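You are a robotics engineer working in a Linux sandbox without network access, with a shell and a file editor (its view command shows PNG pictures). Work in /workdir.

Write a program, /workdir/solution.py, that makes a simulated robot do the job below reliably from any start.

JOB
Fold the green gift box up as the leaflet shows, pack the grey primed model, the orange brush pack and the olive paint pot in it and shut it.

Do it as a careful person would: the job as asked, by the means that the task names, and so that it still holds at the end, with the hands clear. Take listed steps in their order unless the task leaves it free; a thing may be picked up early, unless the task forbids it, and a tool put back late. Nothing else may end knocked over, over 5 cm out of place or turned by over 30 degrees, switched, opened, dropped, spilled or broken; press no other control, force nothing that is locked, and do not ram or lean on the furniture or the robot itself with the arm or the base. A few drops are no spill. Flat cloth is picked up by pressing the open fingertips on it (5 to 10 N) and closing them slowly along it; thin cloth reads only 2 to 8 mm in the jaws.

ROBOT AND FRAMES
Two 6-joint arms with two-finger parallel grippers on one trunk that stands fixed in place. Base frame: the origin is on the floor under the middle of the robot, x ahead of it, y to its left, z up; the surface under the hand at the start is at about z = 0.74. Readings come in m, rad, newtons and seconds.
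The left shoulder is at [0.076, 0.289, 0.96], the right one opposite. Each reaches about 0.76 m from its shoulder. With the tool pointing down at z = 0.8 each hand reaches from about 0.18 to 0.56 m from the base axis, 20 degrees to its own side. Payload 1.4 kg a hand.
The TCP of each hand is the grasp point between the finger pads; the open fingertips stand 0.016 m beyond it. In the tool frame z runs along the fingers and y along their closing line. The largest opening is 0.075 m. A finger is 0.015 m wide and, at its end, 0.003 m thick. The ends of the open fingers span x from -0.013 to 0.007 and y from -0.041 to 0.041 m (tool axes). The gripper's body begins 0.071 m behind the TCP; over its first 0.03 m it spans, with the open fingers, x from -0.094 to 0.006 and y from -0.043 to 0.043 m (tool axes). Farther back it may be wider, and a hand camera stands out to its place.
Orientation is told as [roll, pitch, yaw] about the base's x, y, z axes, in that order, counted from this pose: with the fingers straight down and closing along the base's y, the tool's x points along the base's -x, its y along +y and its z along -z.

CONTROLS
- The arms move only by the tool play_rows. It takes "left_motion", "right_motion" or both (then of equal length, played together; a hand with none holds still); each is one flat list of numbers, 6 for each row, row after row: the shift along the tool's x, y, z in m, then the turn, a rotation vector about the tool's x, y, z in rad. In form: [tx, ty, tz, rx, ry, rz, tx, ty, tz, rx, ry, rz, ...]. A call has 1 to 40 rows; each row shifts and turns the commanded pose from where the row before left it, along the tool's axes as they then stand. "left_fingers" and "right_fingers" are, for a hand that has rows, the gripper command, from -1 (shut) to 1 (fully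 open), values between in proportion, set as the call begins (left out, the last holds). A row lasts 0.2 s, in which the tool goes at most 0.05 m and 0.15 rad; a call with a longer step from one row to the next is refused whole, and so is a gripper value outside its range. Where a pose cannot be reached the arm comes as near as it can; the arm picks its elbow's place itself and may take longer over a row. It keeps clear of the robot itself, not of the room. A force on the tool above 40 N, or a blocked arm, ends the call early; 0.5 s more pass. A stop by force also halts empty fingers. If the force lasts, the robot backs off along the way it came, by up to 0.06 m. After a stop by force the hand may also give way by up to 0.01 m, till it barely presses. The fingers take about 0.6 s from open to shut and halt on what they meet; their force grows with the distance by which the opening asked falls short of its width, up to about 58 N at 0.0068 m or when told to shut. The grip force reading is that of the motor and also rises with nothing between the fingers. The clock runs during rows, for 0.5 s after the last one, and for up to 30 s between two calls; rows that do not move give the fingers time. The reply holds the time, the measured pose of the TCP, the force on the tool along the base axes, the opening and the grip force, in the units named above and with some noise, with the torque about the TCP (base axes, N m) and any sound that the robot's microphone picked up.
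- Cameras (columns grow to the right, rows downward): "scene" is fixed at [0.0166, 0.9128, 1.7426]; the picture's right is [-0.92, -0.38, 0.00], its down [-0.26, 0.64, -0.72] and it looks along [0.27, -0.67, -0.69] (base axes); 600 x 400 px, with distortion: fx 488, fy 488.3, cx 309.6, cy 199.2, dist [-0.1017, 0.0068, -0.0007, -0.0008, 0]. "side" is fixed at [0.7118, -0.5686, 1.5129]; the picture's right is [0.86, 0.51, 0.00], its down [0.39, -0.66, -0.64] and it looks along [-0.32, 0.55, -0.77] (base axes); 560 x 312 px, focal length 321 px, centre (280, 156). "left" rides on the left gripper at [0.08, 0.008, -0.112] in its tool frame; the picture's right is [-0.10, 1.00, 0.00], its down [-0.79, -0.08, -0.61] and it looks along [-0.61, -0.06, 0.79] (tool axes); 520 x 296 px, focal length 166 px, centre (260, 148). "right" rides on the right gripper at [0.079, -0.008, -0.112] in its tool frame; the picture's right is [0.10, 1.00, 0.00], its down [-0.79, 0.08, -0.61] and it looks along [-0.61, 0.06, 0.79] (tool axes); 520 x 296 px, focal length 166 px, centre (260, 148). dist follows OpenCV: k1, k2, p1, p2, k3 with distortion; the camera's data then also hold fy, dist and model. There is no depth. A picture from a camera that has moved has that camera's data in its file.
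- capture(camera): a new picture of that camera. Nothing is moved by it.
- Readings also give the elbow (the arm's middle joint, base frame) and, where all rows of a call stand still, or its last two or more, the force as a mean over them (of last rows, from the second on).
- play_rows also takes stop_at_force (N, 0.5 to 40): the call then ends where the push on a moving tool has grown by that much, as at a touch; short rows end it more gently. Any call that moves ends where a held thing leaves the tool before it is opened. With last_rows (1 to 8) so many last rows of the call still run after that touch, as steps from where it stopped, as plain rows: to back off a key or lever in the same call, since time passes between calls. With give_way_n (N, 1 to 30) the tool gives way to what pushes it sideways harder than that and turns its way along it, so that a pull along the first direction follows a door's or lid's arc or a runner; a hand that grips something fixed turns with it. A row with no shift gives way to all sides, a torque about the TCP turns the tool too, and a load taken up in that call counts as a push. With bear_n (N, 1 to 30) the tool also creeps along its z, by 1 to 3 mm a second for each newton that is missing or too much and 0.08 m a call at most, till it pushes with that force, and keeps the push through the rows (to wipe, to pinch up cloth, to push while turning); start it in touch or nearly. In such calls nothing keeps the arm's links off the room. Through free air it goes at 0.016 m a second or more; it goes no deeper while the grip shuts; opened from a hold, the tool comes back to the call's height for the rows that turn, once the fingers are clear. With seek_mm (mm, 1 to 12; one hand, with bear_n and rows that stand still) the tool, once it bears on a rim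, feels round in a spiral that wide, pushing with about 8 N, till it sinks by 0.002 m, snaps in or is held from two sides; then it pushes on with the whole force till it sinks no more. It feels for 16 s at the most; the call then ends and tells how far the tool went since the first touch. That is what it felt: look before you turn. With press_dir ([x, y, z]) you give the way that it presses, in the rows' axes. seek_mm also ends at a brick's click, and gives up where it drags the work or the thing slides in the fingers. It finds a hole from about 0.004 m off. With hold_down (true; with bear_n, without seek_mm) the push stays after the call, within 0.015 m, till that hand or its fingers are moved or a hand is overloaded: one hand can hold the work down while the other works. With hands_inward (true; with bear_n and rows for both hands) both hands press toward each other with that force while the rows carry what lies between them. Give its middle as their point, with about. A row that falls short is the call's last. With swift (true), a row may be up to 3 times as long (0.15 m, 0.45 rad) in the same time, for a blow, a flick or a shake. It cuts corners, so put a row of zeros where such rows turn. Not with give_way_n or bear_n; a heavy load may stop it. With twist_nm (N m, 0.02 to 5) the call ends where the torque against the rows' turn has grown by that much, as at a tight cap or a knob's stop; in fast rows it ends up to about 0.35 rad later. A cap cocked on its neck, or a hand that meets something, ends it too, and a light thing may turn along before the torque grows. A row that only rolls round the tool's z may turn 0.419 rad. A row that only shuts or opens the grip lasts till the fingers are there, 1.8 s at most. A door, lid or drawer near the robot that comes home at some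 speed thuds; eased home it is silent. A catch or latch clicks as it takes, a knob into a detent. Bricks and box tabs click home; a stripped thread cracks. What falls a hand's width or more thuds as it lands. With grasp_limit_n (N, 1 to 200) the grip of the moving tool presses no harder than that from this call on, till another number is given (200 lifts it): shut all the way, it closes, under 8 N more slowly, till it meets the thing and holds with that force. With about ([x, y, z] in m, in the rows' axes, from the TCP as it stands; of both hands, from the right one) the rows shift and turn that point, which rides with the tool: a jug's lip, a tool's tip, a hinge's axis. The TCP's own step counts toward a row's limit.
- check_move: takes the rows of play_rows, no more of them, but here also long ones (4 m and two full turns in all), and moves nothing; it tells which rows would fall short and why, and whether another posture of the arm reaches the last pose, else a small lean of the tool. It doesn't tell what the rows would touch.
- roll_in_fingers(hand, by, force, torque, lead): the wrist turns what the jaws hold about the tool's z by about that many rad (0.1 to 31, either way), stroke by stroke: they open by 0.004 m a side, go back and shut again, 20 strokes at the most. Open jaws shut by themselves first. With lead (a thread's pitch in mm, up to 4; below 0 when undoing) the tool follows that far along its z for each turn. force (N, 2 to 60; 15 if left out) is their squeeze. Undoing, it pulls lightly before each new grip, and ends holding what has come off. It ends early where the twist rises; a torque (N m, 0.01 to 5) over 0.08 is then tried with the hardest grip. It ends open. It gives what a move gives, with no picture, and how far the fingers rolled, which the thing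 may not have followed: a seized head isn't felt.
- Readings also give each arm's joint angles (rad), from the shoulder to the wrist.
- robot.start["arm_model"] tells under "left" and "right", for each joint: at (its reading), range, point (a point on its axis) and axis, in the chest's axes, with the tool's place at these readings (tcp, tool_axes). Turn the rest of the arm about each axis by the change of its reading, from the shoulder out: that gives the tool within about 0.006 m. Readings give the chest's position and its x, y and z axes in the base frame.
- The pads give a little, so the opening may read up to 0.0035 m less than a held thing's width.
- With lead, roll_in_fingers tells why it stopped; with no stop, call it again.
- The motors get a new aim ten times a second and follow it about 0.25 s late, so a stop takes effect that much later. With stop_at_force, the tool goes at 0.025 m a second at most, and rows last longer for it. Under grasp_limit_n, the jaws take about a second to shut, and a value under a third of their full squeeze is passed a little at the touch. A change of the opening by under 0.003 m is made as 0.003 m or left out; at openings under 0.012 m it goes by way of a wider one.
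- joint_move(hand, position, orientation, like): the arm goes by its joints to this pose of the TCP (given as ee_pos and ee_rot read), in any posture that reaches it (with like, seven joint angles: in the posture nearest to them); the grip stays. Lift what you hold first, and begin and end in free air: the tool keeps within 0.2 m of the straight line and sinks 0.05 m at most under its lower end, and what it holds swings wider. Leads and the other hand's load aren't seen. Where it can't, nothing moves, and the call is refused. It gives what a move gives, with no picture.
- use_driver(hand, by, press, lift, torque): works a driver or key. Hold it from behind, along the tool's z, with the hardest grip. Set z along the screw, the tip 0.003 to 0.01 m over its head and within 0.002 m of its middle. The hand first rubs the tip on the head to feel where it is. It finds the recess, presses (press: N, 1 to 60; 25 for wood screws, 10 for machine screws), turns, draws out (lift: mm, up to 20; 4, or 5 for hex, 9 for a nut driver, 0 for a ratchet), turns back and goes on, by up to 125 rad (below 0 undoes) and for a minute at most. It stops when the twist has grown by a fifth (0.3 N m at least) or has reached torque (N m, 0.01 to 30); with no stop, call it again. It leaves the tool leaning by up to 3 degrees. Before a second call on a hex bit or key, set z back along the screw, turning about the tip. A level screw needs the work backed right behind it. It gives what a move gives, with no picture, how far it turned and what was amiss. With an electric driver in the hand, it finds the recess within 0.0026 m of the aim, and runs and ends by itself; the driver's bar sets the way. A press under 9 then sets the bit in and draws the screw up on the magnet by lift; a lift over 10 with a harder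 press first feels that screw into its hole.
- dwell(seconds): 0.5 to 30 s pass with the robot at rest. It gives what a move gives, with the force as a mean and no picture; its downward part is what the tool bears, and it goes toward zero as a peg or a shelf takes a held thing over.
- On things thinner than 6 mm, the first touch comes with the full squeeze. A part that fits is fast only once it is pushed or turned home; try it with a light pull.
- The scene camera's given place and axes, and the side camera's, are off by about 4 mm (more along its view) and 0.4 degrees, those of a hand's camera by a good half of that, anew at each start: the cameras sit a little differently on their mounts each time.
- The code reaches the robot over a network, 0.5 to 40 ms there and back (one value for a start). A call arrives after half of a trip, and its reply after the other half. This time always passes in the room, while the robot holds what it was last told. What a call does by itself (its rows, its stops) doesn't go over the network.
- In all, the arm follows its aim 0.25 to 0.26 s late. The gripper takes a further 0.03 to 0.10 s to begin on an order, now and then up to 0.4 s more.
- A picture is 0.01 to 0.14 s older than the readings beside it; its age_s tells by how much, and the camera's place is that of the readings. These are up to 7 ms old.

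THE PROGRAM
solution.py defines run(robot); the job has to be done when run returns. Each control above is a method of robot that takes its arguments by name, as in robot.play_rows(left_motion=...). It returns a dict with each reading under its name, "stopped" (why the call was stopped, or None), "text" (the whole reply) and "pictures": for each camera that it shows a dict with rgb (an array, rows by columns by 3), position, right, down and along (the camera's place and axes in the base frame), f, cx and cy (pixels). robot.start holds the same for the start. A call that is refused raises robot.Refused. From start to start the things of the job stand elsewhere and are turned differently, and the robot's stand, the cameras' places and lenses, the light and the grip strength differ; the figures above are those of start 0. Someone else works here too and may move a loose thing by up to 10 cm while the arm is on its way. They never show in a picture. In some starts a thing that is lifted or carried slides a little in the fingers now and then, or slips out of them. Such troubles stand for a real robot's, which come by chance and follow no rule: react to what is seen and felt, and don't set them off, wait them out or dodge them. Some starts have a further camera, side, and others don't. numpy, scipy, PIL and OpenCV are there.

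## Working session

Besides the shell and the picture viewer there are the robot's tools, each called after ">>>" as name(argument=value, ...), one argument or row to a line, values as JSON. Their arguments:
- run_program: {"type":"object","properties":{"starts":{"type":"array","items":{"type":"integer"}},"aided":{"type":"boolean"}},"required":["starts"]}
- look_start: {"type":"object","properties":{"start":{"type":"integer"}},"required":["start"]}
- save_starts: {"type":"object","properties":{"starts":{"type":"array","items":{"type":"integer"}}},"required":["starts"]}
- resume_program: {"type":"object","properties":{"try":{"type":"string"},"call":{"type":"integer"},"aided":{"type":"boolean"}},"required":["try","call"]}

Start 0 reads:
time: 0.0
left_ee_pos: [0.322, 0.0885, 0.9527]
left_ee_rot: [0.0, -0.002, -0.002]
left_contact_force: [0.3, 0.3, 0.0]
left_wrist_torque: [0.0, 0.02, 0.04]
left_gripper_width: 0.075
left_grasp_force: 0.1
left_joint angles: [0.606, 0.387, 0.0, 1.468, 1.285, 1.573, 0.604]
left_elbow: [0.1579, 0.2321, 1.2041]
right_ee_pos: [0.3239, -0.2267, 0.9522]
right_ee_rot: [0.002, -0.002, -0.002]
right_contact_force: [-0.6, -0.2, -0.3]
right_wrist_torque: [0.0, 0.01, 0.0]
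right_gripper_width: 0.075
right_grasp_force: 0.0
right_joint angles: [0.234, 0.173, 0.0, 1.747, 1.22, 1.569, 0.234]
right_elbow: [0.123, -0.2851, 1.22]
chest position: [-0.0001, 0.0, 0.9599]
chest axes: [[1.0, -0.0002, 0.0], [0.0002, 1.0, 0.0], [0.0, 0.0, 1.0]]
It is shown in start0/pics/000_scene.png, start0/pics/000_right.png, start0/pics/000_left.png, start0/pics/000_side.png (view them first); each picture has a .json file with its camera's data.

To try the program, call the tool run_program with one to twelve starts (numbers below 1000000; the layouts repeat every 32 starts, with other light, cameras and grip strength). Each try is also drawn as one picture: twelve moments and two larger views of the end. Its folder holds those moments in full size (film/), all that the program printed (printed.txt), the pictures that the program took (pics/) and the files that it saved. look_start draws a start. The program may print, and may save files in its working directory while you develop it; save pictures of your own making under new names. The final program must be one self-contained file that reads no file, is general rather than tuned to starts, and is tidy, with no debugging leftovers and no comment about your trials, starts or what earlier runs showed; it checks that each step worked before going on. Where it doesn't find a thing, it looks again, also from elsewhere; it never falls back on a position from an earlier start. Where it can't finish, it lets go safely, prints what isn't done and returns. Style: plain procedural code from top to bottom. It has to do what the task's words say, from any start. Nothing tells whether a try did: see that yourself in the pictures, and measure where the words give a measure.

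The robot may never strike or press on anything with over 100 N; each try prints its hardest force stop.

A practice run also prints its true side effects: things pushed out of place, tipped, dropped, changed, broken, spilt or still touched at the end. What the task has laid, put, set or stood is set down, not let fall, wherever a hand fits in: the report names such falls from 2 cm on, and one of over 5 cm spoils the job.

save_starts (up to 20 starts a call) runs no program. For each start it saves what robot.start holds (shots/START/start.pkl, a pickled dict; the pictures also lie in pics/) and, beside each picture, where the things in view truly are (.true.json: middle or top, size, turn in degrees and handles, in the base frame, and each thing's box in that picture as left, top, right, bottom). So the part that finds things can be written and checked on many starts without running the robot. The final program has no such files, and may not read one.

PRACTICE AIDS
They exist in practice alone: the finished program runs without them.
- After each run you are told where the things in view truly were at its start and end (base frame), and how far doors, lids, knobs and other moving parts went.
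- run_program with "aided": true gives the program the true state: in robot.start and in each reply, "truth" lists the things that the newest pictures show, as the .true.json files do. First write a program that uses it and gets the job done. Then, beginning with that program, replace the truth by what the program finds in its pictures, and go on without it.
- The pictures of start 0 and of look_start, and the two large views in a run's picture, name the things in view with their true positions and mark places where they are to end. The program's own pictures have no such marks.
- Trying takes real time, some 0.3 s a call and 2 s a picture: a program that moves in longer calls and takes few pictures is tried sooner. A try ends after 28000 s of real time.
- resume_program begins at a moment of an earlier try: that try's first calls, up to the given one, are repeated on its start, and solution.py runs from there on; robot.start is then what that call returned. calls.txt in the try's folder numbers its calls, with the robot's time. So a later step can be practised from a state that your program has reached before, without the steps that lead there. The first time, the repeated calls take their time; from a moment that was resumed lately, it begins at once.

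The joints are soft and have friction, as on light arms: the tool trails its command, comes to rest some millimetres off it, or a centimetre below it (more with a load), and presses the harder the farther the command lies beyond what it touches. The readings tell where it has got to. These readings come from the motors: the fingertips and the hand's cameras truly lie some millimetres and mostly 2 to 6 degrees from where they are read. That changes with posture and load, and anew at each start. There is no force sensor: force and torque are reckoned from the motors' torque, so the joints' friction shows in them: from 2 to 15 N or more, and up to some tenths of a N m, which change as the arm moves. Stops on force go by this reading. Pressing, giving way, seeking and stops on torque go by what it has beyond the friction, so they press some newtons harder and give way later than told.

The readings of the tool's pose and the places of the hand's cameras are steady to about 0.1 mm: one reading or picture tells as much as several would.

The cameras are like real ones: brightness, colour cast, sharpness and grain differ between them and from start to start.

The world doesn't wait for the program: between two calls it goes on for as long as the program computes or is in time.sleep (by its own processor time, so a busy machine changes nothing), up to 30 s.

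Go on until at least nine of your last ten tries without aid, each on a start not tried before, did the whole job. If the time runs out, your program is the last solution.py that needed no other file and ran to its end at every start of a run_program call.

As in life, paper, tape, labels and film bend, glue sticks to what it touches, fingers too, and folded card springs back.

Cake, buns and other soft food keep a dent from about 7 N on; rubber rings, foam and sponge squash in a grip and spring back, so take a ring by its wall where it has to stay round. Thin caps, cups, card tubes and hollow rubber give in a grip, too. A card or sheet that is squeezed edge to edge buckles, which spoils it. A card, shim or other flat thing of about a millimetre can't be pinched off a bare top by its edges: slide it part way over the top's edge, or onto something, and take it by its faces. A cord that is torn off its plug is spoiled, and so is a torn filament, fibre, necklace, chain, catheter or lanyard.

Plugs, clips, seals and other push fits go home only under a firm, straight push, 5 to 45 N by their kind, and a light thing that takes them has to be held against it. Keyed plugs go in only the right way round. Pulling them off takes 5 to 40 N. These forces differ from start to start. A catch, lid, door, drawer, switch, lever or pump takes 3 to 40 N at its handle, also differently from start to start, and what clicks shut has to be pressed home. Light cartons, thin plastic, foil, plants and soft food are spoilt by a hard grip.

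```bash
cd /workdir; ls -laR . | head -50; for f in start0/pics/*.json; do echo $f; cat $f; echo; done; nproc; free -g; python3 --version
```

```text
.:
total 16
drwxr-xr-x  4 agent agent 4096 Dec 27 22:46 .
drwxr-xr-x 22 root  root  4096 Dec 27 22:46 ..
drwxr-xr-x  2 agent agent 4096 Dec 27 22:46 pics
drwxr-xr-x  3 agent agent 4096 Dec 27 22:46 start0

./pics:
total 8
drwxr-xr-x 2 agent agent 4096 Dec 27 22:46 .
drwxr-xr-x 4 agent agent 4096 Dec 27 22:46 ..

./start0:
total 12
drwxr-xr-x 3 agent agent 4096 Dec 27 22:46 .
drwxr-xr-x 4 agent agent 4096 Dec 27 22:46 ..
drwxr-xr-x 2 agent agent 4096 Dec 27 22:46 pics

./start0/pics:
total 1176
drwxr-xr-x 2 agent agent   4096 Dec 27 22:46 .
drwxr-xr-x 3 agent agent   4096 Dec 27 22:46 ..
-rw-r--r-- 1 agent agent    198 Jan  1  1970 000_left.json
-rw-r--r-- 1 agent agent 238970 Jan  1  1970 000_left.png
-rw-r--r-- 1 agent agent    197 Jan  1  1970 000_right.json
-rw-r--r-- 1 agent agent 250497 Jan  1  1970 000_right.png
-rw-r--r-- 1 agent agent    276 Jan  1  1970 000_scene.json
-rw-r--r-- 1 agent agent 390859 Jan  1  1970 000_scene.png
-rw-r--r-- 1 agent agent    196 Jan  1  1970 000_side.json
-rw-r--r-- 1 agent agent 288443 Jan  1  1970 000_side.png
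start0/pics/000_left.json
{"position": [0.2435, 0.0968, 1.0641], "right": [0.1009, 0.9949, -0.001], "down": [0.7851, -0.0789, 0.6144], "along": [0.6112, -0.0627, -0.789], "f": 165.7, "cx": 260.0, "cy": 148.0, "age_s": 0.094}
start0/pics/000_right.json
{"position": [0.2442, -0.2351, 1.0646], "right": [-0.0954, 0.9955, -0.0], "down": [0.7859, 0.0754, 0.6138], "along": [0.6109, 0.0585, -0.7895], "f": 165.7, "cx": 260.0, "cy": 148.0, "age_s": 0.096}
start0/pics/000_scene.json
{"position": [0.0166, 0.9128, 1.7426], "right": [-0.9243, -0.3815, 0.0], "down": [-0.2648, 0.6415, -0.72], "along": [0.2747, -0.6655, -0.694], "f": 488.0, "cx": 309.6, "cy": 199.2, "fy": 488.3, "dist": [-0.1017, 0.0068, -0.0007, -0.0008, 0], "model": "radial", "age_s": 0.122}
start0/pics/000_side.json
{"position": [0.7118, -0.5686, 1.5129], "right": [0.8625, 0.506, 0.0], "down": [0.3879, -0.6613, -0.642], "along": [-0.3248, 0.5538, -0.7667], "f": 320.7, "cx": 280.0, "cy": 156.0, "age_s": 0.122}
2
               total        used        free      shared  buff/cache   available
Mem:               3           0           3           0           0           3
Swap:              0           0           0
Python 3.13.15
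```

View /workdir/start0/pics/000_scene.png

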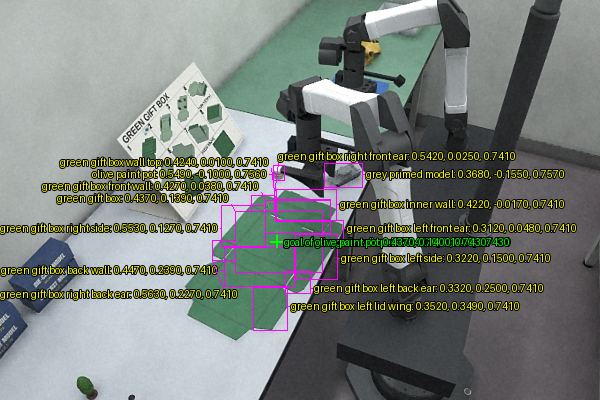

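View /workdir/start0/pics/000_right.png

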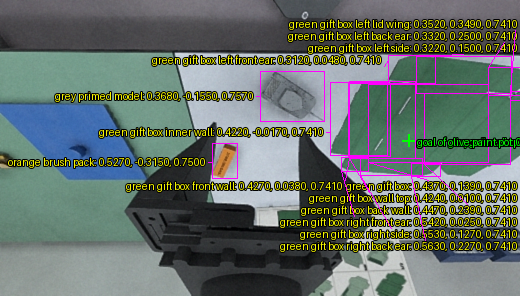

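View /workdir/start0/pics/000_left.png

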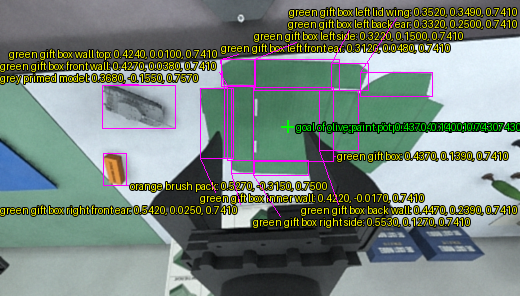

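View /workdir/start0/pics/000_side.png

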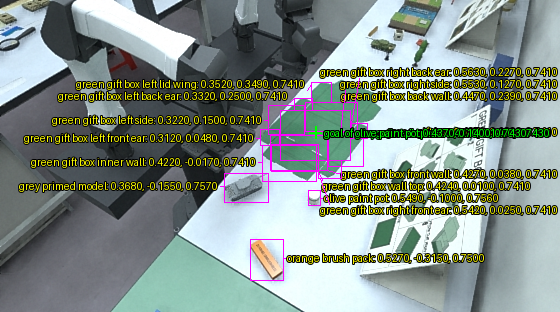

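>>> save_starts(
  starts=[0,1,2,3,4,5,6,7,8,9,10,11,12,13,14,15,16,17,18,19],
)

```text
shots/0: start.pkl, pics/000_scene.true.json, pics/000_right.true.json, pics/000_left.true.json, pics/000_side.true.json
shots/1: start.pkl, pics/000_scene.true.json, pics/000_right.true.json, pics/000_left.true.json, pics/000_side.true.json
shots/2: start.pkl, pics/000_scene.true.json, pics/000_right.true.json, pics/000_left.true.json, pics/000_side.true.json
shots/3: start.pkl, pics/000_scene.true.json, pics/000_right.true.json, pics/000_left.true.json, pics/000_side.true.json
shots/4: start.pkl, pics/000_scene.true.json, pics/000_right.true.json, pics/000_left.true.json, pics/000_side.true.json
shots/5: start.pkl, pics/000_scene.true.json, pics/000_right.true.json, pics/000_left.true.json, pics/000_side.true.json
shots/6: start.pkl, pics/000_scene.true.json, pics/000_right.true.json, pics/000_left.true.json, pics/000_side.true.json
shots/7: start.pkl, pics/000_scene.true.json, pics/000_right.true.json, pics/000_left.true.json, pics/000_side.true.json
shots/8: start.pkl, pics/000_scene.true.json, pics/000_right.true.json, pics/000_left.true.json, pics/000_side.true.json
shots/9: start.pkl, pics/000_scene.true.json, pics/000_right.true.json, pics/000_left.true.json, pics/000_side.true.json
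shots/10: start.pkl, pics/000_scene.true.json, pics/000_right.true.json, pics/000_left.true.json, pics/000_side.true.json
shots/11: start.pkl, pics/000_scene.true.json, pics/000_right.true.json, pics/000_left.true.json, pics/000_side.true.json
shots/12: start.pkl, pics/000_scene.true.json, pics/000_right.true.json, pics/000_left.true.json, pics/000_side.true.json
shots/13: start.pkl, pics/000_scene.true.json, pics/000_right.true.json, pics/000_left.true.json, pics/000_side.true.json
shots/14: start.pkl, pics/000_scene.true.json, pics/000_right.true.json, pics/000_left.true.json, pics/000_side.true.json
shots/15: start.pkl, pics/000_scene.true.json, pics/000_right.true.json, pics/000_left.true.json, pics/000_side.true.json
shots/16: start.pkl, pics/000_scene.true.json, pics/000_right.true.json, pics/000_left.true.json, pics/000_side.true.json
shots/17: start.pkl, pics/000_scene.true.json, pics/000_right.true.json, pics/000_left.true.json, pics/000_side.true.json
shots/18: start.pkl, pics/000_scene.true.json, pics/000_right.true.json, pics/000_left.true.json, pics/000_side.true.json
shots/19: start.pkl, pics/000_scene.true.json, pics/000_right.true.json, pics/000_left.true.json, pics/000_side.true.json
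```

>>> save_starts(
  starts=[20,21,22,23,24,25,26,27,28,29,30,31],
)

```text
shots/20: start.pkl, pics/000_scene.true.json, pics/000_right.true.json, pics/000_left.true.json, pics/000_side.true.json
shots/21: start.pkl, pics/000_scene.true.json, pics/000_right.true.json, pics/000_left.true.json, pics/000_side.true.json
shots/22: start.pkl, pics/000_scene.true.json, pics/000_right.true.json, pics/000_left.true.json, pics/000_side.true.json
shots/23: start.pkl, pics/000_scene.true.json, pics/000_right.true.json, pics/000_left.true.json, pics/000_side.true.json
shots/24: start.pkl, pics/000_scene.true.json, pics/000_right.true.json, pics/000_left.true.json, pics/000_side.true.json
shots/25: start.pkl, pics/000_scene.true.json, pics/000_right.true.json, pics/000_left.true.json, pics/000_side.true.json
shots/26: start.pkl, pics/000_scene.true.json, pics/000_right.true.json, pics/000_left.true.json, pics/000_side.true.json
shots/27: start.pkl, pics/000_scene.true.json, pics/000_right.true.json, pics/000_left.true.json, pics/000_side.true.json
shots/28: start.pkl, pics/000_scene.true.json, pics/000_right.true.json, pics/000_left.true.json, pics/000_side.true.json
shots/29: start.pkl, pics/000_scene.true.json, pics/000_right.true.json, pics/000_left.true.json, pics/000_side.true.json
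shots/30: start.pkl, pics/000_scene.true.json, pics/000_right.true.json, pics/000_left.true.json, pics/000_side.true.json
shots/31: start.pkl, pics/000_scene.true.json, pics/000_right.true.json, pics/000_left.true.json, pics/000_side.true.json
```

```bash
cd /workdir; ls -R shots/0; cat shots/0/pics/000_scene.true.json; echo; python3 -c "
import pickle
s=pickle.load(open('shots/0/start.pkl','rb'))
for k,v in s.items():
    if k=='pictures':
        for c,p in v.items(): print(c,{a:(b if a!='rgb' else b.shape) for a,b in p.items()})
    else: print(k,v)
"; pip list 2>/dev/null
```

```text
shots/0:
pics
start.pkl

shots/0/pics:
000_left.json
000_left.png
000_left.true.json
000_right.json
000_right.png
000_right.true.json
000_scene.json
000_scene.png
000_scene.true.json
000_side.json
000_side.png
000_side.true.json
{"time_s": 0.0, "things": [{"name": "green gift box", "centre": [0.437, 0.139, 0.741], "size": [0.183, 0.153, 0.003], "yaw": -6.0, "tilt": 0, "foot_top_z": [0.74, 0.743], "box": [235, 211, 322, 272]}, {"name": "grey primed model", "centre": [0.368, -0.155, 0.757], "size": [0.05, 0.134, 0.033], "yaw": 150.0, "tilt": 0, "foot_top_z": [0.74, 0.773], "box": [324, 163, 362, 187]}, {"name": "green gift box inside", "top": [0.437, 0.14, 0.743], "size": [0.156, 0.116], "yaw": -6.0}, {"name": "orange brush pack", "centre": [0.527, -0.315, 0.75], "size": [0.1, 0.03, 0.02], "yaw": -24.0, "tilt": 0, "foot_top_z": [0.74, 0.76]}, {"name": "olive paint pot", "centre": [0.549, -0.1, 0.756], "size": [0.032, 0.032, 0.033], "yaw": -145.0, "tilt": 0, "foot_top_z": [0.74, 0.773], "box": [273, 165, 284, 180]}, {"name": "green gift box left front ear", "centre": [0.312, 0.048, 0.741], "handles": [[0.319, 0.025, 0.741]], "moves": "turns", "axis": [-0.99, 0.1, 0.0], "pivot": [0.314, 0.078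, 0.741], "now": -0.0, "shut_open": [90.0, 0.0], "box": [322, 220, 343, 240]}, {"name": "green gift box left side", "centre": [0.322, 0.15, 0.741], "moves": "turns", "axis": [0.1, 0.99, 0.0], "pivot": [0.346, 0.148, 0.741], "now": 0.0, "shut_open": [90.0, 0.0], "box": [295, 234, 337, 279]}, {"name": "green gift box front wall", "centre": [0.427, 0.038, 0.741], "moves": "turns", "axis": [-0.99, 0.1, 0.0], "pivot": [0.43, 0.062, 0.741], "now": -0.0, "shut_open": [90.0, 0.0], "box": [265, 200, 330, 233]}, {"name": "green gift box wall top", "centre": [0.424, 0.01, 0.741], "moves": "turns", "axis": [-0.99, 0.1, 0.0], "pivot": [0.425, 0.014, 0.741], "now": -0.0, "shut_open": [90.0, 0.0], "box": [275, 199, 330, 221]}, {"name": "green gift box inner wall", "centre": [0.422, -0.017, 0.741], "handles": [[0.42, -0.033, 0.741]], "moves": "turns", "axis": [-0.99, 0.1, 0.0], "pivot": [0.424, 0.007, 0.741], "now": 0.0, "shut_open": [90.0, 0.0], "box": [276, 189, 336, 220]}, {"name": "green gift box left back ear", "centre": [0.332, 0.25, 0.741], "handles": [[0.344, 0.27, 0.741]], "moves": "turns", "axis": [0.99, -0.1, 0.0], "pivot": [0.328, 0.223, 0.741], "now": 0.0, "shut_open": [90.0, 0.0], "box": [285, 271, 310, 293]}, {"name": "green gift box back wall", "centre": [0.447, 0.239, 0.741], "moves": "turns", "axis": [0.99, -0.1, 0.0], "pivot": [0.445, 0.215, 0.741], "now": -0.0, "shut_open": [90.0, 0.0], "box": [224, 247, 294, 286]}, {"name": "green gift box right front ear", "centre": [0.542, 0.025, 0.741], "handles": [[0.536, 0.003, 0.741]], "moves": "turns", "axis": [-0.99, 0.1, 0.0], "pivot": [0.546, 0.054, 0.741], "now": -0.0, "shut_open": [90.0, 0.0], "box": [251, 195, 274, 211]}, {"name": "green gift box right side", "centre": [0.553, 0.127, 0.741], "moves": "turns", "axis": [-0.1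, -0.99, 0.0], "pivot": [0.528, 0.13, 0.741], "now": 0.0, "shut_open": [90.0, 0.0], "box": [221, 205, 265, 246]}, {"name": "green gift box left lid wing", "centre": [0.352, 0.349, 0.741], "handles": [[0.339, 0.361, 0.741]], "moves": "turns", "axis": [0.1, 0.99, 0.0], "pivot": [0.37, 0.344, 0.741], "now": 0.0, "shut_open": [90.0, 0.0], "box": [253, 287, 287, 330]}, {"name": "green gift box right back ear", "centre": [0.563, 0.227, 0.741], "handles": [[0.561, 0.249, 0.741]], "moves": "turns", "axis": [0.99, -0.1, 0.0], "pivot": [0.561, 0.2, 0.741], "now": 0.0, "shut_open": [90.0, 0.0], "box": [212, 240, 235, 260]}]}
stopped None
text time: 0.0
left_ee_pos: [0.322, 0.0885, 0.9527]
left_ee_rot: [0.0, -0.002, -0.002]
left_contact_force: [0.3, 0.3, 0.0]
left_wrist_torque: [0.0, 0.02, 0.04]
left_gripper_width: 0.075
left_grasp_force: 0.1
left_joint angles: [0.606, 0.387, 0.0, 1.468, 1.285, 1.573, 0.604]
left_elbow: [0.1579, 0.2321, 1.2041]
right_ee_pos: [0.3239, -0.2267, 0.9522]
right_ee_rot: [0.002, -0.002, -0.002]
right_contact_force: [-0.6, -0.2, -0.3]
right_wrist_torque: [0.0, 0.01, 0.0]
right_gripper_width: 0.075
right_grasp_force: 0.0
right_joint angles: [0.234, 0.173, 0.0, 1.747, 1.22, 1.569, 0.234]
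right_elbow: [0.123, -0.2851, 1.22]
chest position: [-0.0001, 0.0, 0.9599]
chest axes: [[1.0, -0.0002, 0.0], [0.0002, 1.0, 0.0], [0.0, 0.0, 1.0]]
time 0.0
left_ee_pos [0.322, 0.0885, 0.9527]
left_ee_rot [0.0, -0.002, -0.002]
left_contact_force [0.3, 0.3, 0.0]
left_wrist_torque [0.0, 0.02, 0.04]
left_gripper_width 0.075
left_grasp_force 0.1
left_joint angles [0.606, 0.387, 0.0, 1.468, 1.285, 1.573, 0.604]
left_elbow [0.1579, 0.2321, 1.2041]
right_ee_pos [0.3239, -0.2267, 0.9522]
right_ee_rot [0.002, -0.002, -0.002]
right_contact_force [-0.6, -0.2, -0.3]
right_wrist_torque [0.0, 0.01, 0.0]
right_gripper_width 0.075
right_grasp_force 0.0
right_joint angles [0.234, 0.173, 0.0, 1.747, 1.22, 1.569, 0.234]
right_elbow [0.123, -0.2851, 1.22]
chest position [-0.0001, 0.0, 0.9599]
chest axes [[1.0, -0.0002, 0.0], [0.0002, 1.0, 0.0], [0.0, 0.0, 1.0]]
scene {'position': array([0.0166, 0.9128, 1.7426]), 'right': array([-0.9243, -0.3815,  0.    ]), 'down': array([-0.2648,  0.6415, -0.72  ]), 'along': array([ 0.2747, -0.6655, -0.694 ]), 'f': 488.0, 'cx': 309.6, 'cy': 199.2, 'fy': 488.3, 'dist': array([-0.1017,  0.0068, -0.0007, -0.0008,  0.    ]), 'model': 'radial', 'age_s': 0.122, 'rgb': (400, 600, 3)}
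right {'position': array([ 0.2442, -0.2351,  1.0646]), 'right': array([-0.0954,  0.9955, -0.    ]), 'down': array([0.7859, 0.0754, 0.6138]), 'along': array([ 0.6109,  0.0585, -0.7895]), 'f': 165.7, 'cx': 260.0, 'cy': 148.0, 'age_s': 0.096, 'rgb': (296, 520, 3)}
left {'position': array([0.2435, 0.0968, 1.0641]), 'right': array([ 0.1009,  0.9949, -0.001 ]), 'down': array([ 0.7851, -0.0789,  0.6144]), 'along': array([ 0.6112, -0.0627, -0.789 ]), 'f': 165.7, 'cx': 260.0, 'cy': 148.0, 'age_s': 0.094, 'rgb': (296, 520, 3)}
side {'position': array([ 0.7118, -0.5686,  1.5129]), 'right': array([0.8625, 0.506 , 0.    ]), 'down': array([ 0.3879, -0.6613, -0.642 ]), 'along': array([-0.3248,  0.5538, -0.7667]), 'f': 320.7, 'cx': 280.0, 'cy': 156.0, 'age_s': 0.122, 'rgb': (312, 560, 3)}
arm_model {'left': {'at': [0.60563, 0.38711, 0.0, 1.46835, 1.28474, 1.57272, 0.60319], 'range': [[-2.58309, 3.01942], [-1.53589, 2.05949], [0.0, 0.0], [0.03491, 3.05433], [-1.53589, 1.53589], [0.03491, 3.10669], [-2.05949, 2.05949]], 'point': [[0.06, 0.3, -0.0409], [0.0764, 0.2886, 0.0], [0.0764, 0.2886, 0.0], [0.1584, 0.2319, 0.2445], [0.3655, 0.0884, 0.2333], [0.3981, 0.0659, 0.1593], [0.3657, 0.0884, 0.124]], 'axis': [[0.0, 0.0, -1.0], [0.5693, 0.8222, 0.0], [0.0, 0.0, 0.0], [0.5693, 0.8222, 0.0], [0.5693, 0.8222, 0.0], [0.8222, -0.5693, 0.0015], [-0.0023, -0.0008, 1.0]], 'slides': [False, False, False, False, False, False, False], 'tcp': [0.322, 0.0886, -0.0071], 'tool_axes': [[-1.0, 0.0024, -0.0023], [0.0024, 1.0, 0.0008], [0.0023, 0.0008, -1.0]]}, 'right': {'at': [0.23318, 0.17244, 0.0, 1.74725, 1.21999, 1.5694, 0.23422], 'range': [[-2.58309, 3.01942], [-1.53589, 2.05949], [0.0, 0.0], [0.03491, 3.05433], [-1.53589, 1.53589], [0.03491, 3.10669], [-2.05949, 2.05949]], 'point': [[0.06, -0.3, -0.0409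], [0.0795, -0.2954, 0.0], [0.0795, -0.2954, 0.0], [0.1235, -0.2849, 0.2601], [0.3675, -0.227, 0.2327], [0.4061, -0.2178, 0.1588], [0.3677, -0.2269, 0.1234]], 'axis': [[0.0, 0.0, 1.0], [-0.231, 0.973, 0.0], [0.0, 0.0, 0.0], [-0.231, 0.973, 0.0], [-0.231, 0.973, 0.0], [-0.973, -0.231, -0.0019], [0.0016, 0.0018, -1.0]], 'slides': [False, False, False, False, False, False, False], 'tcp': [0.3239, -0.2266, -0.0077], 'tool_axes': [[-1.0, 0.0012, -0.0016], [0.0012, 1.0, 0.0018], [0.0016, 0.0018, -1.0]]}}
```

```bash
cd /workdir; mkdir -p tmp; python3 -c "
from PIL import Image
for c in ['scene','side','left','right']:
    im=Image.open(f'shots/0/pics/000_{c}.png'); im.resize((im.width*3,im.height*3),Image.LANCZOS).save(f'tmp/s0_{c}.png')
"
python3 -c "
import json,glob
for s in range(32):
    d={}
    for c in ['scene','side','left','right']:
        try: j=json.load(open(f'shots/{s}/pics/000_{c}.true.json'))
        except: print('no',c); continue
        for t in j['things']: d[t['name']]=t
    print(s,len(d))
    for n,t in d.items():
        if 'size' in t and 'inside' not in n: print('   ',n,t.get('centre'),t['size'],t['yaw'],t.get('foot_top_z'))
"
```

```text
0 16
    green gift box [0.437, 0.139, 0.741] [0.183, 0.153, 0.003] -6.0 [0.74, 0.743]
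    grey primed model [0.368, -0.155, 0.757] [0.05, 0.134, 0.033] 150.0 [0.74, 0.773]
    orange brush pack [0.527, -0.315, 0.75] [0.1, 0.03, 0.02] -24.0 [0.74, 0.76]
    olive paint pot [0.549, -0.1, 0.756] [0.032, 0.032, 0.033] -145.0 [0.74, 0.773]
1 16
    green gift box [0.515, 0.249, 0.741] [0.183, 0.153, 0.003] 12.0 [0.74, 0.743]
    grey primed model [0.428, -0.08, 0.757] [0.05, 0.134, 0.033] -170.0 [0.74, 0.773]
    orange brush pack [0.648, -0.198, 0.75] [0.1, 0.03, 0.02] 149.0 [0.74, 0.76]
    olive paint pot [0.51, -0.099, 0.756] [0.032, 0.032, 0.033] -142.0 [0.74, 0.773]
    blue box lid [0.486, -0.545, 0.757] [0.218, 0.218, 0.035] -90.0 [0.74, 0.775]
2 16
    green gift box [0.367, 0.29, 0.741] [0.183, 0.153, 0.003] 172.0 [0.74, 0.743]
    grey primed model [0.499, -0.181, 0.757] [0.05, 0.134, 0.033] -95.0 [0.74, 0.773]
    orange brush pack [0.339, -0.095, 0.75] [0.1, 0.03, 0.02] -73.0 [0.74, 0.76]
    olive paint pot [0.54, -0.107, 0.756] [0.032, 0.032, 0.033] 118.0 [0.74, 0.773]
    blue box lid [0.436, -0.545, 0.757] [0.218, 0.218, 0.035] -90.0 [0.74, 0.775]
3 16
    green gift box [0.514, 0.041, 0.741] [0.183, 0.153, 0.003] 18.0 [0.74, 0.743]
    grey primed model [0.625, -0.25, 0.757] [0.05, 0.134, 0.033] 164.0 [0.74, 0.773]
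    orange brush pack [0.468, -0.269, 0.75] [0.1, 0.03, 0.02] -89.0 [0.74, 0.76]
    olive paint pot [0.54, -0.267, 0.756] [0.032, 0.032, 0.033] -40.0 [0.74, 0.773]
4 16
    green gift box [0.422, 0.357, 0.741] [0.183, 0.153, 0.003] 8.0 [0.74, 0.743]
    grey primed model [0.43, 0.028, 0.757] [0.05, 0.134, 0.033] 180.0 [0.74, 0.773]
    orange brush pack [0.55, 0.131, 0.75] [0.1, 0.03, 0.02] -157.0 [0.74, 0.76]
    olive paint pot [0.358, -0.064, 0.756] [0.032, 0.032, 0.033] 136.0 [0.74, 0.773]
5 16
    green gift box [0.513, 0.112, 0.741] [0.183, 0.153, 0.003] 11.0 [0.74, 0.743]
    grey primed model [0.557, -0.183, 0.757] [0.05, 0.134, 0.033] 149.0 [0.74, 0.773]
    orange brush pack [0.39, -0.261, 0.75] [0.1, 0.03, 0.02] 174.0 [0.74, 0.76]
    olive paint pot [0.437, -0.161, 0.756] [0.032, 0.032, 0.033] -77.0 [0.74, 0.773]
6 16
    green gift box [0.389, 0.116, 0.741] [0.183, 0.153, 0.003] -35.0 [0.74, 0.743]
    grey primed model [0.589, -0.11, 0.757] [0.05, 0.134, 0.033] 60.0 [0.74, 0.773]
    orange brush pack [0.311, -0.156, 0.75] [0.1, 0.03, 0.02] -1.0 [0.74, 0.76]
    olive paint pot [0.353, -0.246, 0.756] [0.032, 0.032, 0.033] -167.0 [0.74, 0.773]
7 16
    green gift box [0.38, 0.164, 0.741] [0.183, 0.153, 0.003] 3.0 [0.74, 0.743]
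    grey primed model [0.405, -0.061, 0.757] [0.05, 0.134, 0.033] 140.0 [0.74, 0.773]
    orange brush pack [0.253, -0.059, 0.75] [0.1, 0.03, 0.02] 142.0 [0.74, 0.76]
    olive paint pot [0.504, -0.087, 0.756] [0.032, 0.032, 0.033] 144.0 [0.74, 0.773]
8 16
    green gift box [0.514, 0.098, 0.741] [0.183, 0.153, 0.003] 15.0 [0.74, 0.743]
    grey primed model [0.717, -0.205, 0.757] [0.05, 0.134, 0.033] -115.0 [0.74, 0.773]
    orange brush pack [0.448, -0.133, 0.75] [0.1, 0.03, 0.02] 1.0 [0.74, 0.76]
    olive paint pot [0.573, -0.126, 0.756] [0.032, 0.032, 0.033] -100.0 [0.74, 0.773]
    blue box lid [0.536, -0.595, 0.757] [0.218, 0.218, 0.035] -90.0 [0.74, 0.775]
9 16
    green gift box [0.431, 0.228, 0.741] [0.183, 0.153, 0.003] 12.0 [0.74, 0.743]
    grey primed model [0.388, -0.024, 0.757] [0.05, 0.134, 0.033] -131.0 [0.74, 0.773]
    orange brush pack [0.456, -0.162, 0.75] [0.1, 0.03, 0.02] 36.0 [0.74, 0.76]
    olive paint pot [0.283, 0.035, 0.756] [0.032, 0.032, 0.033] 63.0 [0.74, 0.773]
    blue box lid [0.436, -0.445, 0.757] [0.218, 0.218, 0.035] -90.0 [0.74, 0.775]
10 16
    green gift box [0.477, 0.059, 0.741] [0.183, 0.153, 0.003] 16.0 [0.74, 0.743]
    grey primed model [0.564, -0.257, 0.757] [0.05, 0.134, 0.033] 101.0 [0.74, 0.773]
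    orange brush pack [0.364, -0.267, 0.75] [0.1, 0.03, 0.02] 88.0 [0.74, 0.76]
    olive paint pot [0.49, -0.167, 0.756] [0.032, 0.032, 0.033] -151.0 [0.74, 0.773]
11 16
    green gift box [0.366, 0.139, 0.741] [0.183, 0.153, 0.003] 11.0 [0.74, 0.743]
    grey primed model [0.558, -0.133, 0.757] [0.05, 0.134, 0.033] -138.0 [0.74, 0.773]
    orange brush pack [0.289, -0.173, 0.75] [0.1, 0.03, 0.02] -138.0 [0.74, 0.76]
    olive paint pot [0.384, -0.155, 0.756] [0.032, 0.032, 0.033] 176.0 [0.74, 0.773]
12 16
    green gift box [0.5, 0.09, 0.741] [0.183, 0.153, 0.003] 19.0 [0.74, 0.743]
    grey primed model [0.566, -0.256, 0.757] [0.05, 0.134, 0.033] 143.0 [0.74, 0.773]
    orange brush pack [0.368, -0.233, 0.75] [0.1, 0.03, 0.02] 79.0 [0.74, 0.76]
    olive paint pot [0.512, -0.144, 0.756] [0.032, 0.032, 0.033] -30.0 [0.74, 0.773]
13 16
    green gift box [0.482, 0.045, 0.741] [0.183, 0.153, 0.003] 13.0 [0.74, 0.743]
    grey primed model [0.583, -0.215, 0.757] [0.05, 0.134, 0.033] 63.0 [0.74, 0.773]
    orange brush pack [0.421, -0.322, 0.75] [0.1, 0.03, 0.02] -113.0 [0.74, 0.76]
    olive paint pot [0.347, -0.233, 0.756] [0.032, 0.032, 0.033] 38.0 [0.74, 0.773]
14 16
    green gift box [0.399, 0.133, 0.741] [0.183, 0.153, 0.003] -2.0 [0.74, 0.743]
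    grey primed model [0.487, -0.157, 0.757] [0.05, 0.134, 0.033] 97.0 [0.74, 0.773]
    orange brush pack [0.34, -0.144, 0.75] [0.1, 0.03, 0.02] -150.0 [0.74, 0.76]
    olive paint pot [0.601, -0.147, 0.756] [0.032, 0.032, 0.033] -45.0 [0.74, 0.773]
15 16
    green gift box [0.475, 0.05, 0.741] [0.183, 0.153, 0.003] -3.0 [0.74, 0.743]
    grey primed model [0.676, -0.161, 0.757] [0.05, 0.134, 0.033] 5.0 [0.74, 0.773]
    orange brush pack [0.481, -0.255, 0.75] [0.1, 0.03, 0.02] -38.0 [0.74, 0.76]
    olive paint pot [0.44, -0.171, 0.756] [0.032, 0.032, 0.033] -47.0 [0.74, 0.773]
16 16
    green gift box [0.415, 0.201, 0.741] [0.183, 0.153, 0.003] 1.0 [0.74, 0.743]
    grey primed model [0.441, -0.044, 0.757] [0.05, 0.134, 0.033] 165.0 [0.74, 0.773]
    orange brush pack [0.454, -0.16, 0.75] [0.1, 0.03, 0.02] -162.0 [0.74, 0.76]
    olive paint pot [0.298, -0.052, 0.756] [0.032, 0.032, 0.033] 106.0 [0.74, 0.773]
    blue box lid [0.386, -0.495, 0.757] [0.218, 0.218, 0.035] -90.0 [0.74, 0.775]
17 16
    green gift box [0.491, 0.089, 0.741] [0.183, 0.153, 0.003] -24.0 [0.74, 0.743]
    grey primed model [0.661, -0.199, 0.757] [0.05, 0.134, 0.033] 40.0 [0.74, 0.773]
    orange brush pack [0.39, -0.149, 0.75] [0.1, 0.03, 0.02] -130.0 [0.74, 0.76]
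    olive paint pot [0.424, -0.235, 0.756] [0.032, 0.032, 0.033] 69.0 [0.74, 0.773]
18 16
    green gift box [0.532, 0.242, 0.741] [0.183, 0.153, 0.003] 45.0 [0.74, 0.743]
    grey primed model [0.384, -0.063, 0.757] [0.05, 0.134, 0.033] -175.0 [0.74, 0.773]
    orange brush pack [0.406, -0.237, 0.75] [0.1, 0.03, 0.02] 107.0 [0.74, 0.76]
    olive paint pot [0.489, -0.144, 0.756] [0.032, 0.032, 0.033] -125.0 [0.74, 0.773]
19 16
    green gift box [0.56, 0.18, 0.741] [0.183, 0.153, 0.003] 29.0 [0.74, 0.743]
    grey primed model [0.653, -0.089, 0.757] [0.05, 0.134, 0.033] 10.0 [0.74, 0.773]
    orange brush pack [0.493, -0.15, 0.75] [0.1, 0.03, 0.02] -174.0 [0.74, 0.76]
    olive paint pot [0.44, -0.091, 0.756] [0.032, 0.032, 0.033] 146.0 [0.74, 0.773]
20 15
    green gift box [0.507, 0.241, 0.741] [0.183, 0.153, 0.003] -23.0 [0.74, 0.743]
    grey primed model [0.726, -0.074, 0.757] [0.05, 0.134, 0.033] 135.0 [0.74, 0.773]
    orange brush pack [0.516, -0.089, 0.75] [0.1, 0.03, 0.02] 49.0 [0.74, 0.76]
    olive paint pot [0.424, -0.01, 0.756] [0.032, 0.032, 0.033] -42.0 [0.74, 0.773]
    blue box lid [0.536, -0.495, 0.757] [0.218, 0.218, 0.035] -90.0 [0.74, 0.775]
21 16
    green gift box [0.387, 0.108, 0.741] [0.183, 0.153, 0.003] 37.0 [0.74, 0.743]
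    grey primed model [0.607, -0.233, 0.757] [0.05, 0.134, 0.033] 91.0 [0.74, 0.773]
    orange brush pack [0.307, -0.242, 0.75] [0.1, 0.03, 0.02] -102.0 [0.74, 0.76]
    olive paint pot [0.4, -0.198, 0.756] [0.032, 0.032, 0.033] 37.0 [0.74, 0.773]
22 16
    green gift box [0.38, 0.076, 0.741] [0.183, 0.153, 0.003] 2.0 [0.74, 0.743]
    grey primed model [0.477, -0.145, 0.757] [0.05, 0.134, 0.033] -62.0 [0.74, 0.773]
    orange brush pack [0.321, -0.212, 0.75] [0.1, 0.03, 0.02] 0.0 [0.74, 0.76]
    olive paint pot [0.309, -0.15, 0.756] [0.032, 0.032, 0.033] -64.0 [0.74, 0.773]
23 16
    green gift box [0.397, 0.153, 0.741] [0.183, 0.153, 0.003] 14.0 [0.74, 0.743]
    grey primed model [0.583, -0.209, 0.757] [0.05, 0.134, 0.033] -24.0 [0.74, 0.773]
    orange brush pack [0.433, -0.266, 0.75] [0.1, 0.03, 0.02] 172.0 [0.74, 0.76]
    olive paint pot [0.479, -0.165, 0.756] [0.032, 0.032, 0.033] -175.0 [0.74, 0.773]
24 16
    green gift box [0.394, 0.052, 0.741] [0.183, 0.153, 0.003] 35.0 [0.74, 0.743]
    grey primed model [0.63, -0.187, 0.757] [0.05, 0.134, 0.033] -103.0 [0.74, 0.773]
    orange brush pack [0.397, -0.269, 0.75] [0.1, 0.03, 0.02] -101.0 [0.74, 0.76]
    olive paint pot [0.587, -0.34, 0.756] [0.032, 0.032, 0.033] 168.0 [0.74, 0.773]
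25 16
    green gift box [0.496, 0.253, 0.741] [0.183, 0.153, 0.003] -20.0 [0.74, 0.743]
    grey primed model [0.587, -0.053, 0.757] [0.05, 0.134, 0.033] 16.0 [0.74, 0.773]
    orange brush pack [0.439, -0.076, 0.75] [0.1, 0.03, 0.02] 25.0 [0.74, 0.76]
    olive paint pot [0.608, -0.164, 0.756] [0.032, 0.032, 0.033] 99.0 [0.74, 0.773]
    blue box lid [0.536, -0.495, 0.757] [0.218, 0.218, 0.035] -90.0 [0.74, 0.775]
26 16
    green gift box [0.43, 0.246, 0.741] [0.183, 0.153, 0.003] 150.0 [0.74, 0.743]
    grey primed model [0.523, -0.116, 0.757] [0.05, 0.134, 0.033] 60.0 [0.74, 0.773]
    orange brush pack [0.353, -0.215, 0.75] [0.1, 0.03, 0.02] -54.0 [0.74, 0.76]
    olive paint pot [0.37, -0.118, 0.756] [0.032, 0.032, 0.033] 54.0 [0.74, 0.773]
27 16
    green gift box [0.485, 0.121, 0.741] [0.183, 0.153, 0.003] -3.0 [0.74, 0.743]
    grey primed model [0.608, -0.052, 0.757] [0.05, 0.134, 0.033] 138.0 [0.74, 0.773]
    orange brush pack [0.447, -0.169, 0.75] [0.1, 0.03, 0.02] -17.0 [0.74, 0.76]
    olive paint pot [0.492, -0.099, 0.756] [0.032, 0.032, 0.033] -84.0 [0.74, 0.773]
    blue box lid [0.486, -0.495, 0.757] [0.218, 0.218, 0.035] -90.0 [0.74, 0.775]
28 16
    green gift box [0.382, 0.218, 0.741] [0.183, 0.153, 0.003] -14.0 [0.74, 0.743]
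    grey primed model [0.377, -0.047, 0.757] [0.05, 0.134, 0.033] -141.0 [0.74, 0.773]
    orange brush pack [0.545, -0.17, 0.75] [0.1, 0.03, 0.02] 15.0 [0.74, 0.76]
    olive paint pot [0.336, -0.154, 0.756] [0.032, 0.032, 0.033] -98.0 [0.74, 0.773]
29 16
    green gift box [0.458, 0.079, 0.741] [0.183, 0.153, 0.003] 1.0 [0.74, 0.743]
    grey primed model [0.489, -0.271, 0.757] [0.05, 0.134, 0.033] -101.0 [0.74, 0.773]
    orange brush pack [0.387, -0.167, 0.75] [0.1, 0.03, 0.02] 24.0 [0.74, 0.76]
    olive paint pot [0.551, -0.167, 0.756] [0.032, 0.032, 0.033] -37.0 [0.74, 0.773]
30 16
    green gift box [0.408, 0.066, 0.741] [0.183, 0.153, 0.003] -12.0 [0.74, 0.743]
    grey primed model [0.517, -0.165, 0.757] [0.05, 0.134, 0.033] 39.0 [0.74, 0.773]
    orange brush pack [0.312, -0.264, 0.75] [0.1, 0.03, 0.02] -126.0 [0.74, 0.76]
    olive paint pot [0.305, -0.168, 0.756] [0.032, 0.032, 0.033] 30.0 [0.74, 0.773]
31 16
    green gift box [0.43, 0.302, 0.741] [0.183, 0.153, 0.003] -3.0 [0.74, 0.743]
    grey primed model [0.613, -0.021, 0.757] [0.05, 0.134, 0.033] 62.0 [0.74, 0.773]
    orange brush pack [0.427, -0.061, 0.75] [0.1, 0.03, 0.02] -42.0 [0.74, 0.76]
    olive paint pot [0.394, 0.035, 0.756] [0.032, 0.032, 0.033] -171.0 [0.74, 0.773]
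    blue box lid [0.436, -0.445, 0.757] [0.218, 0.218, 0.035] -90.0 [0.74, 0.775]
```

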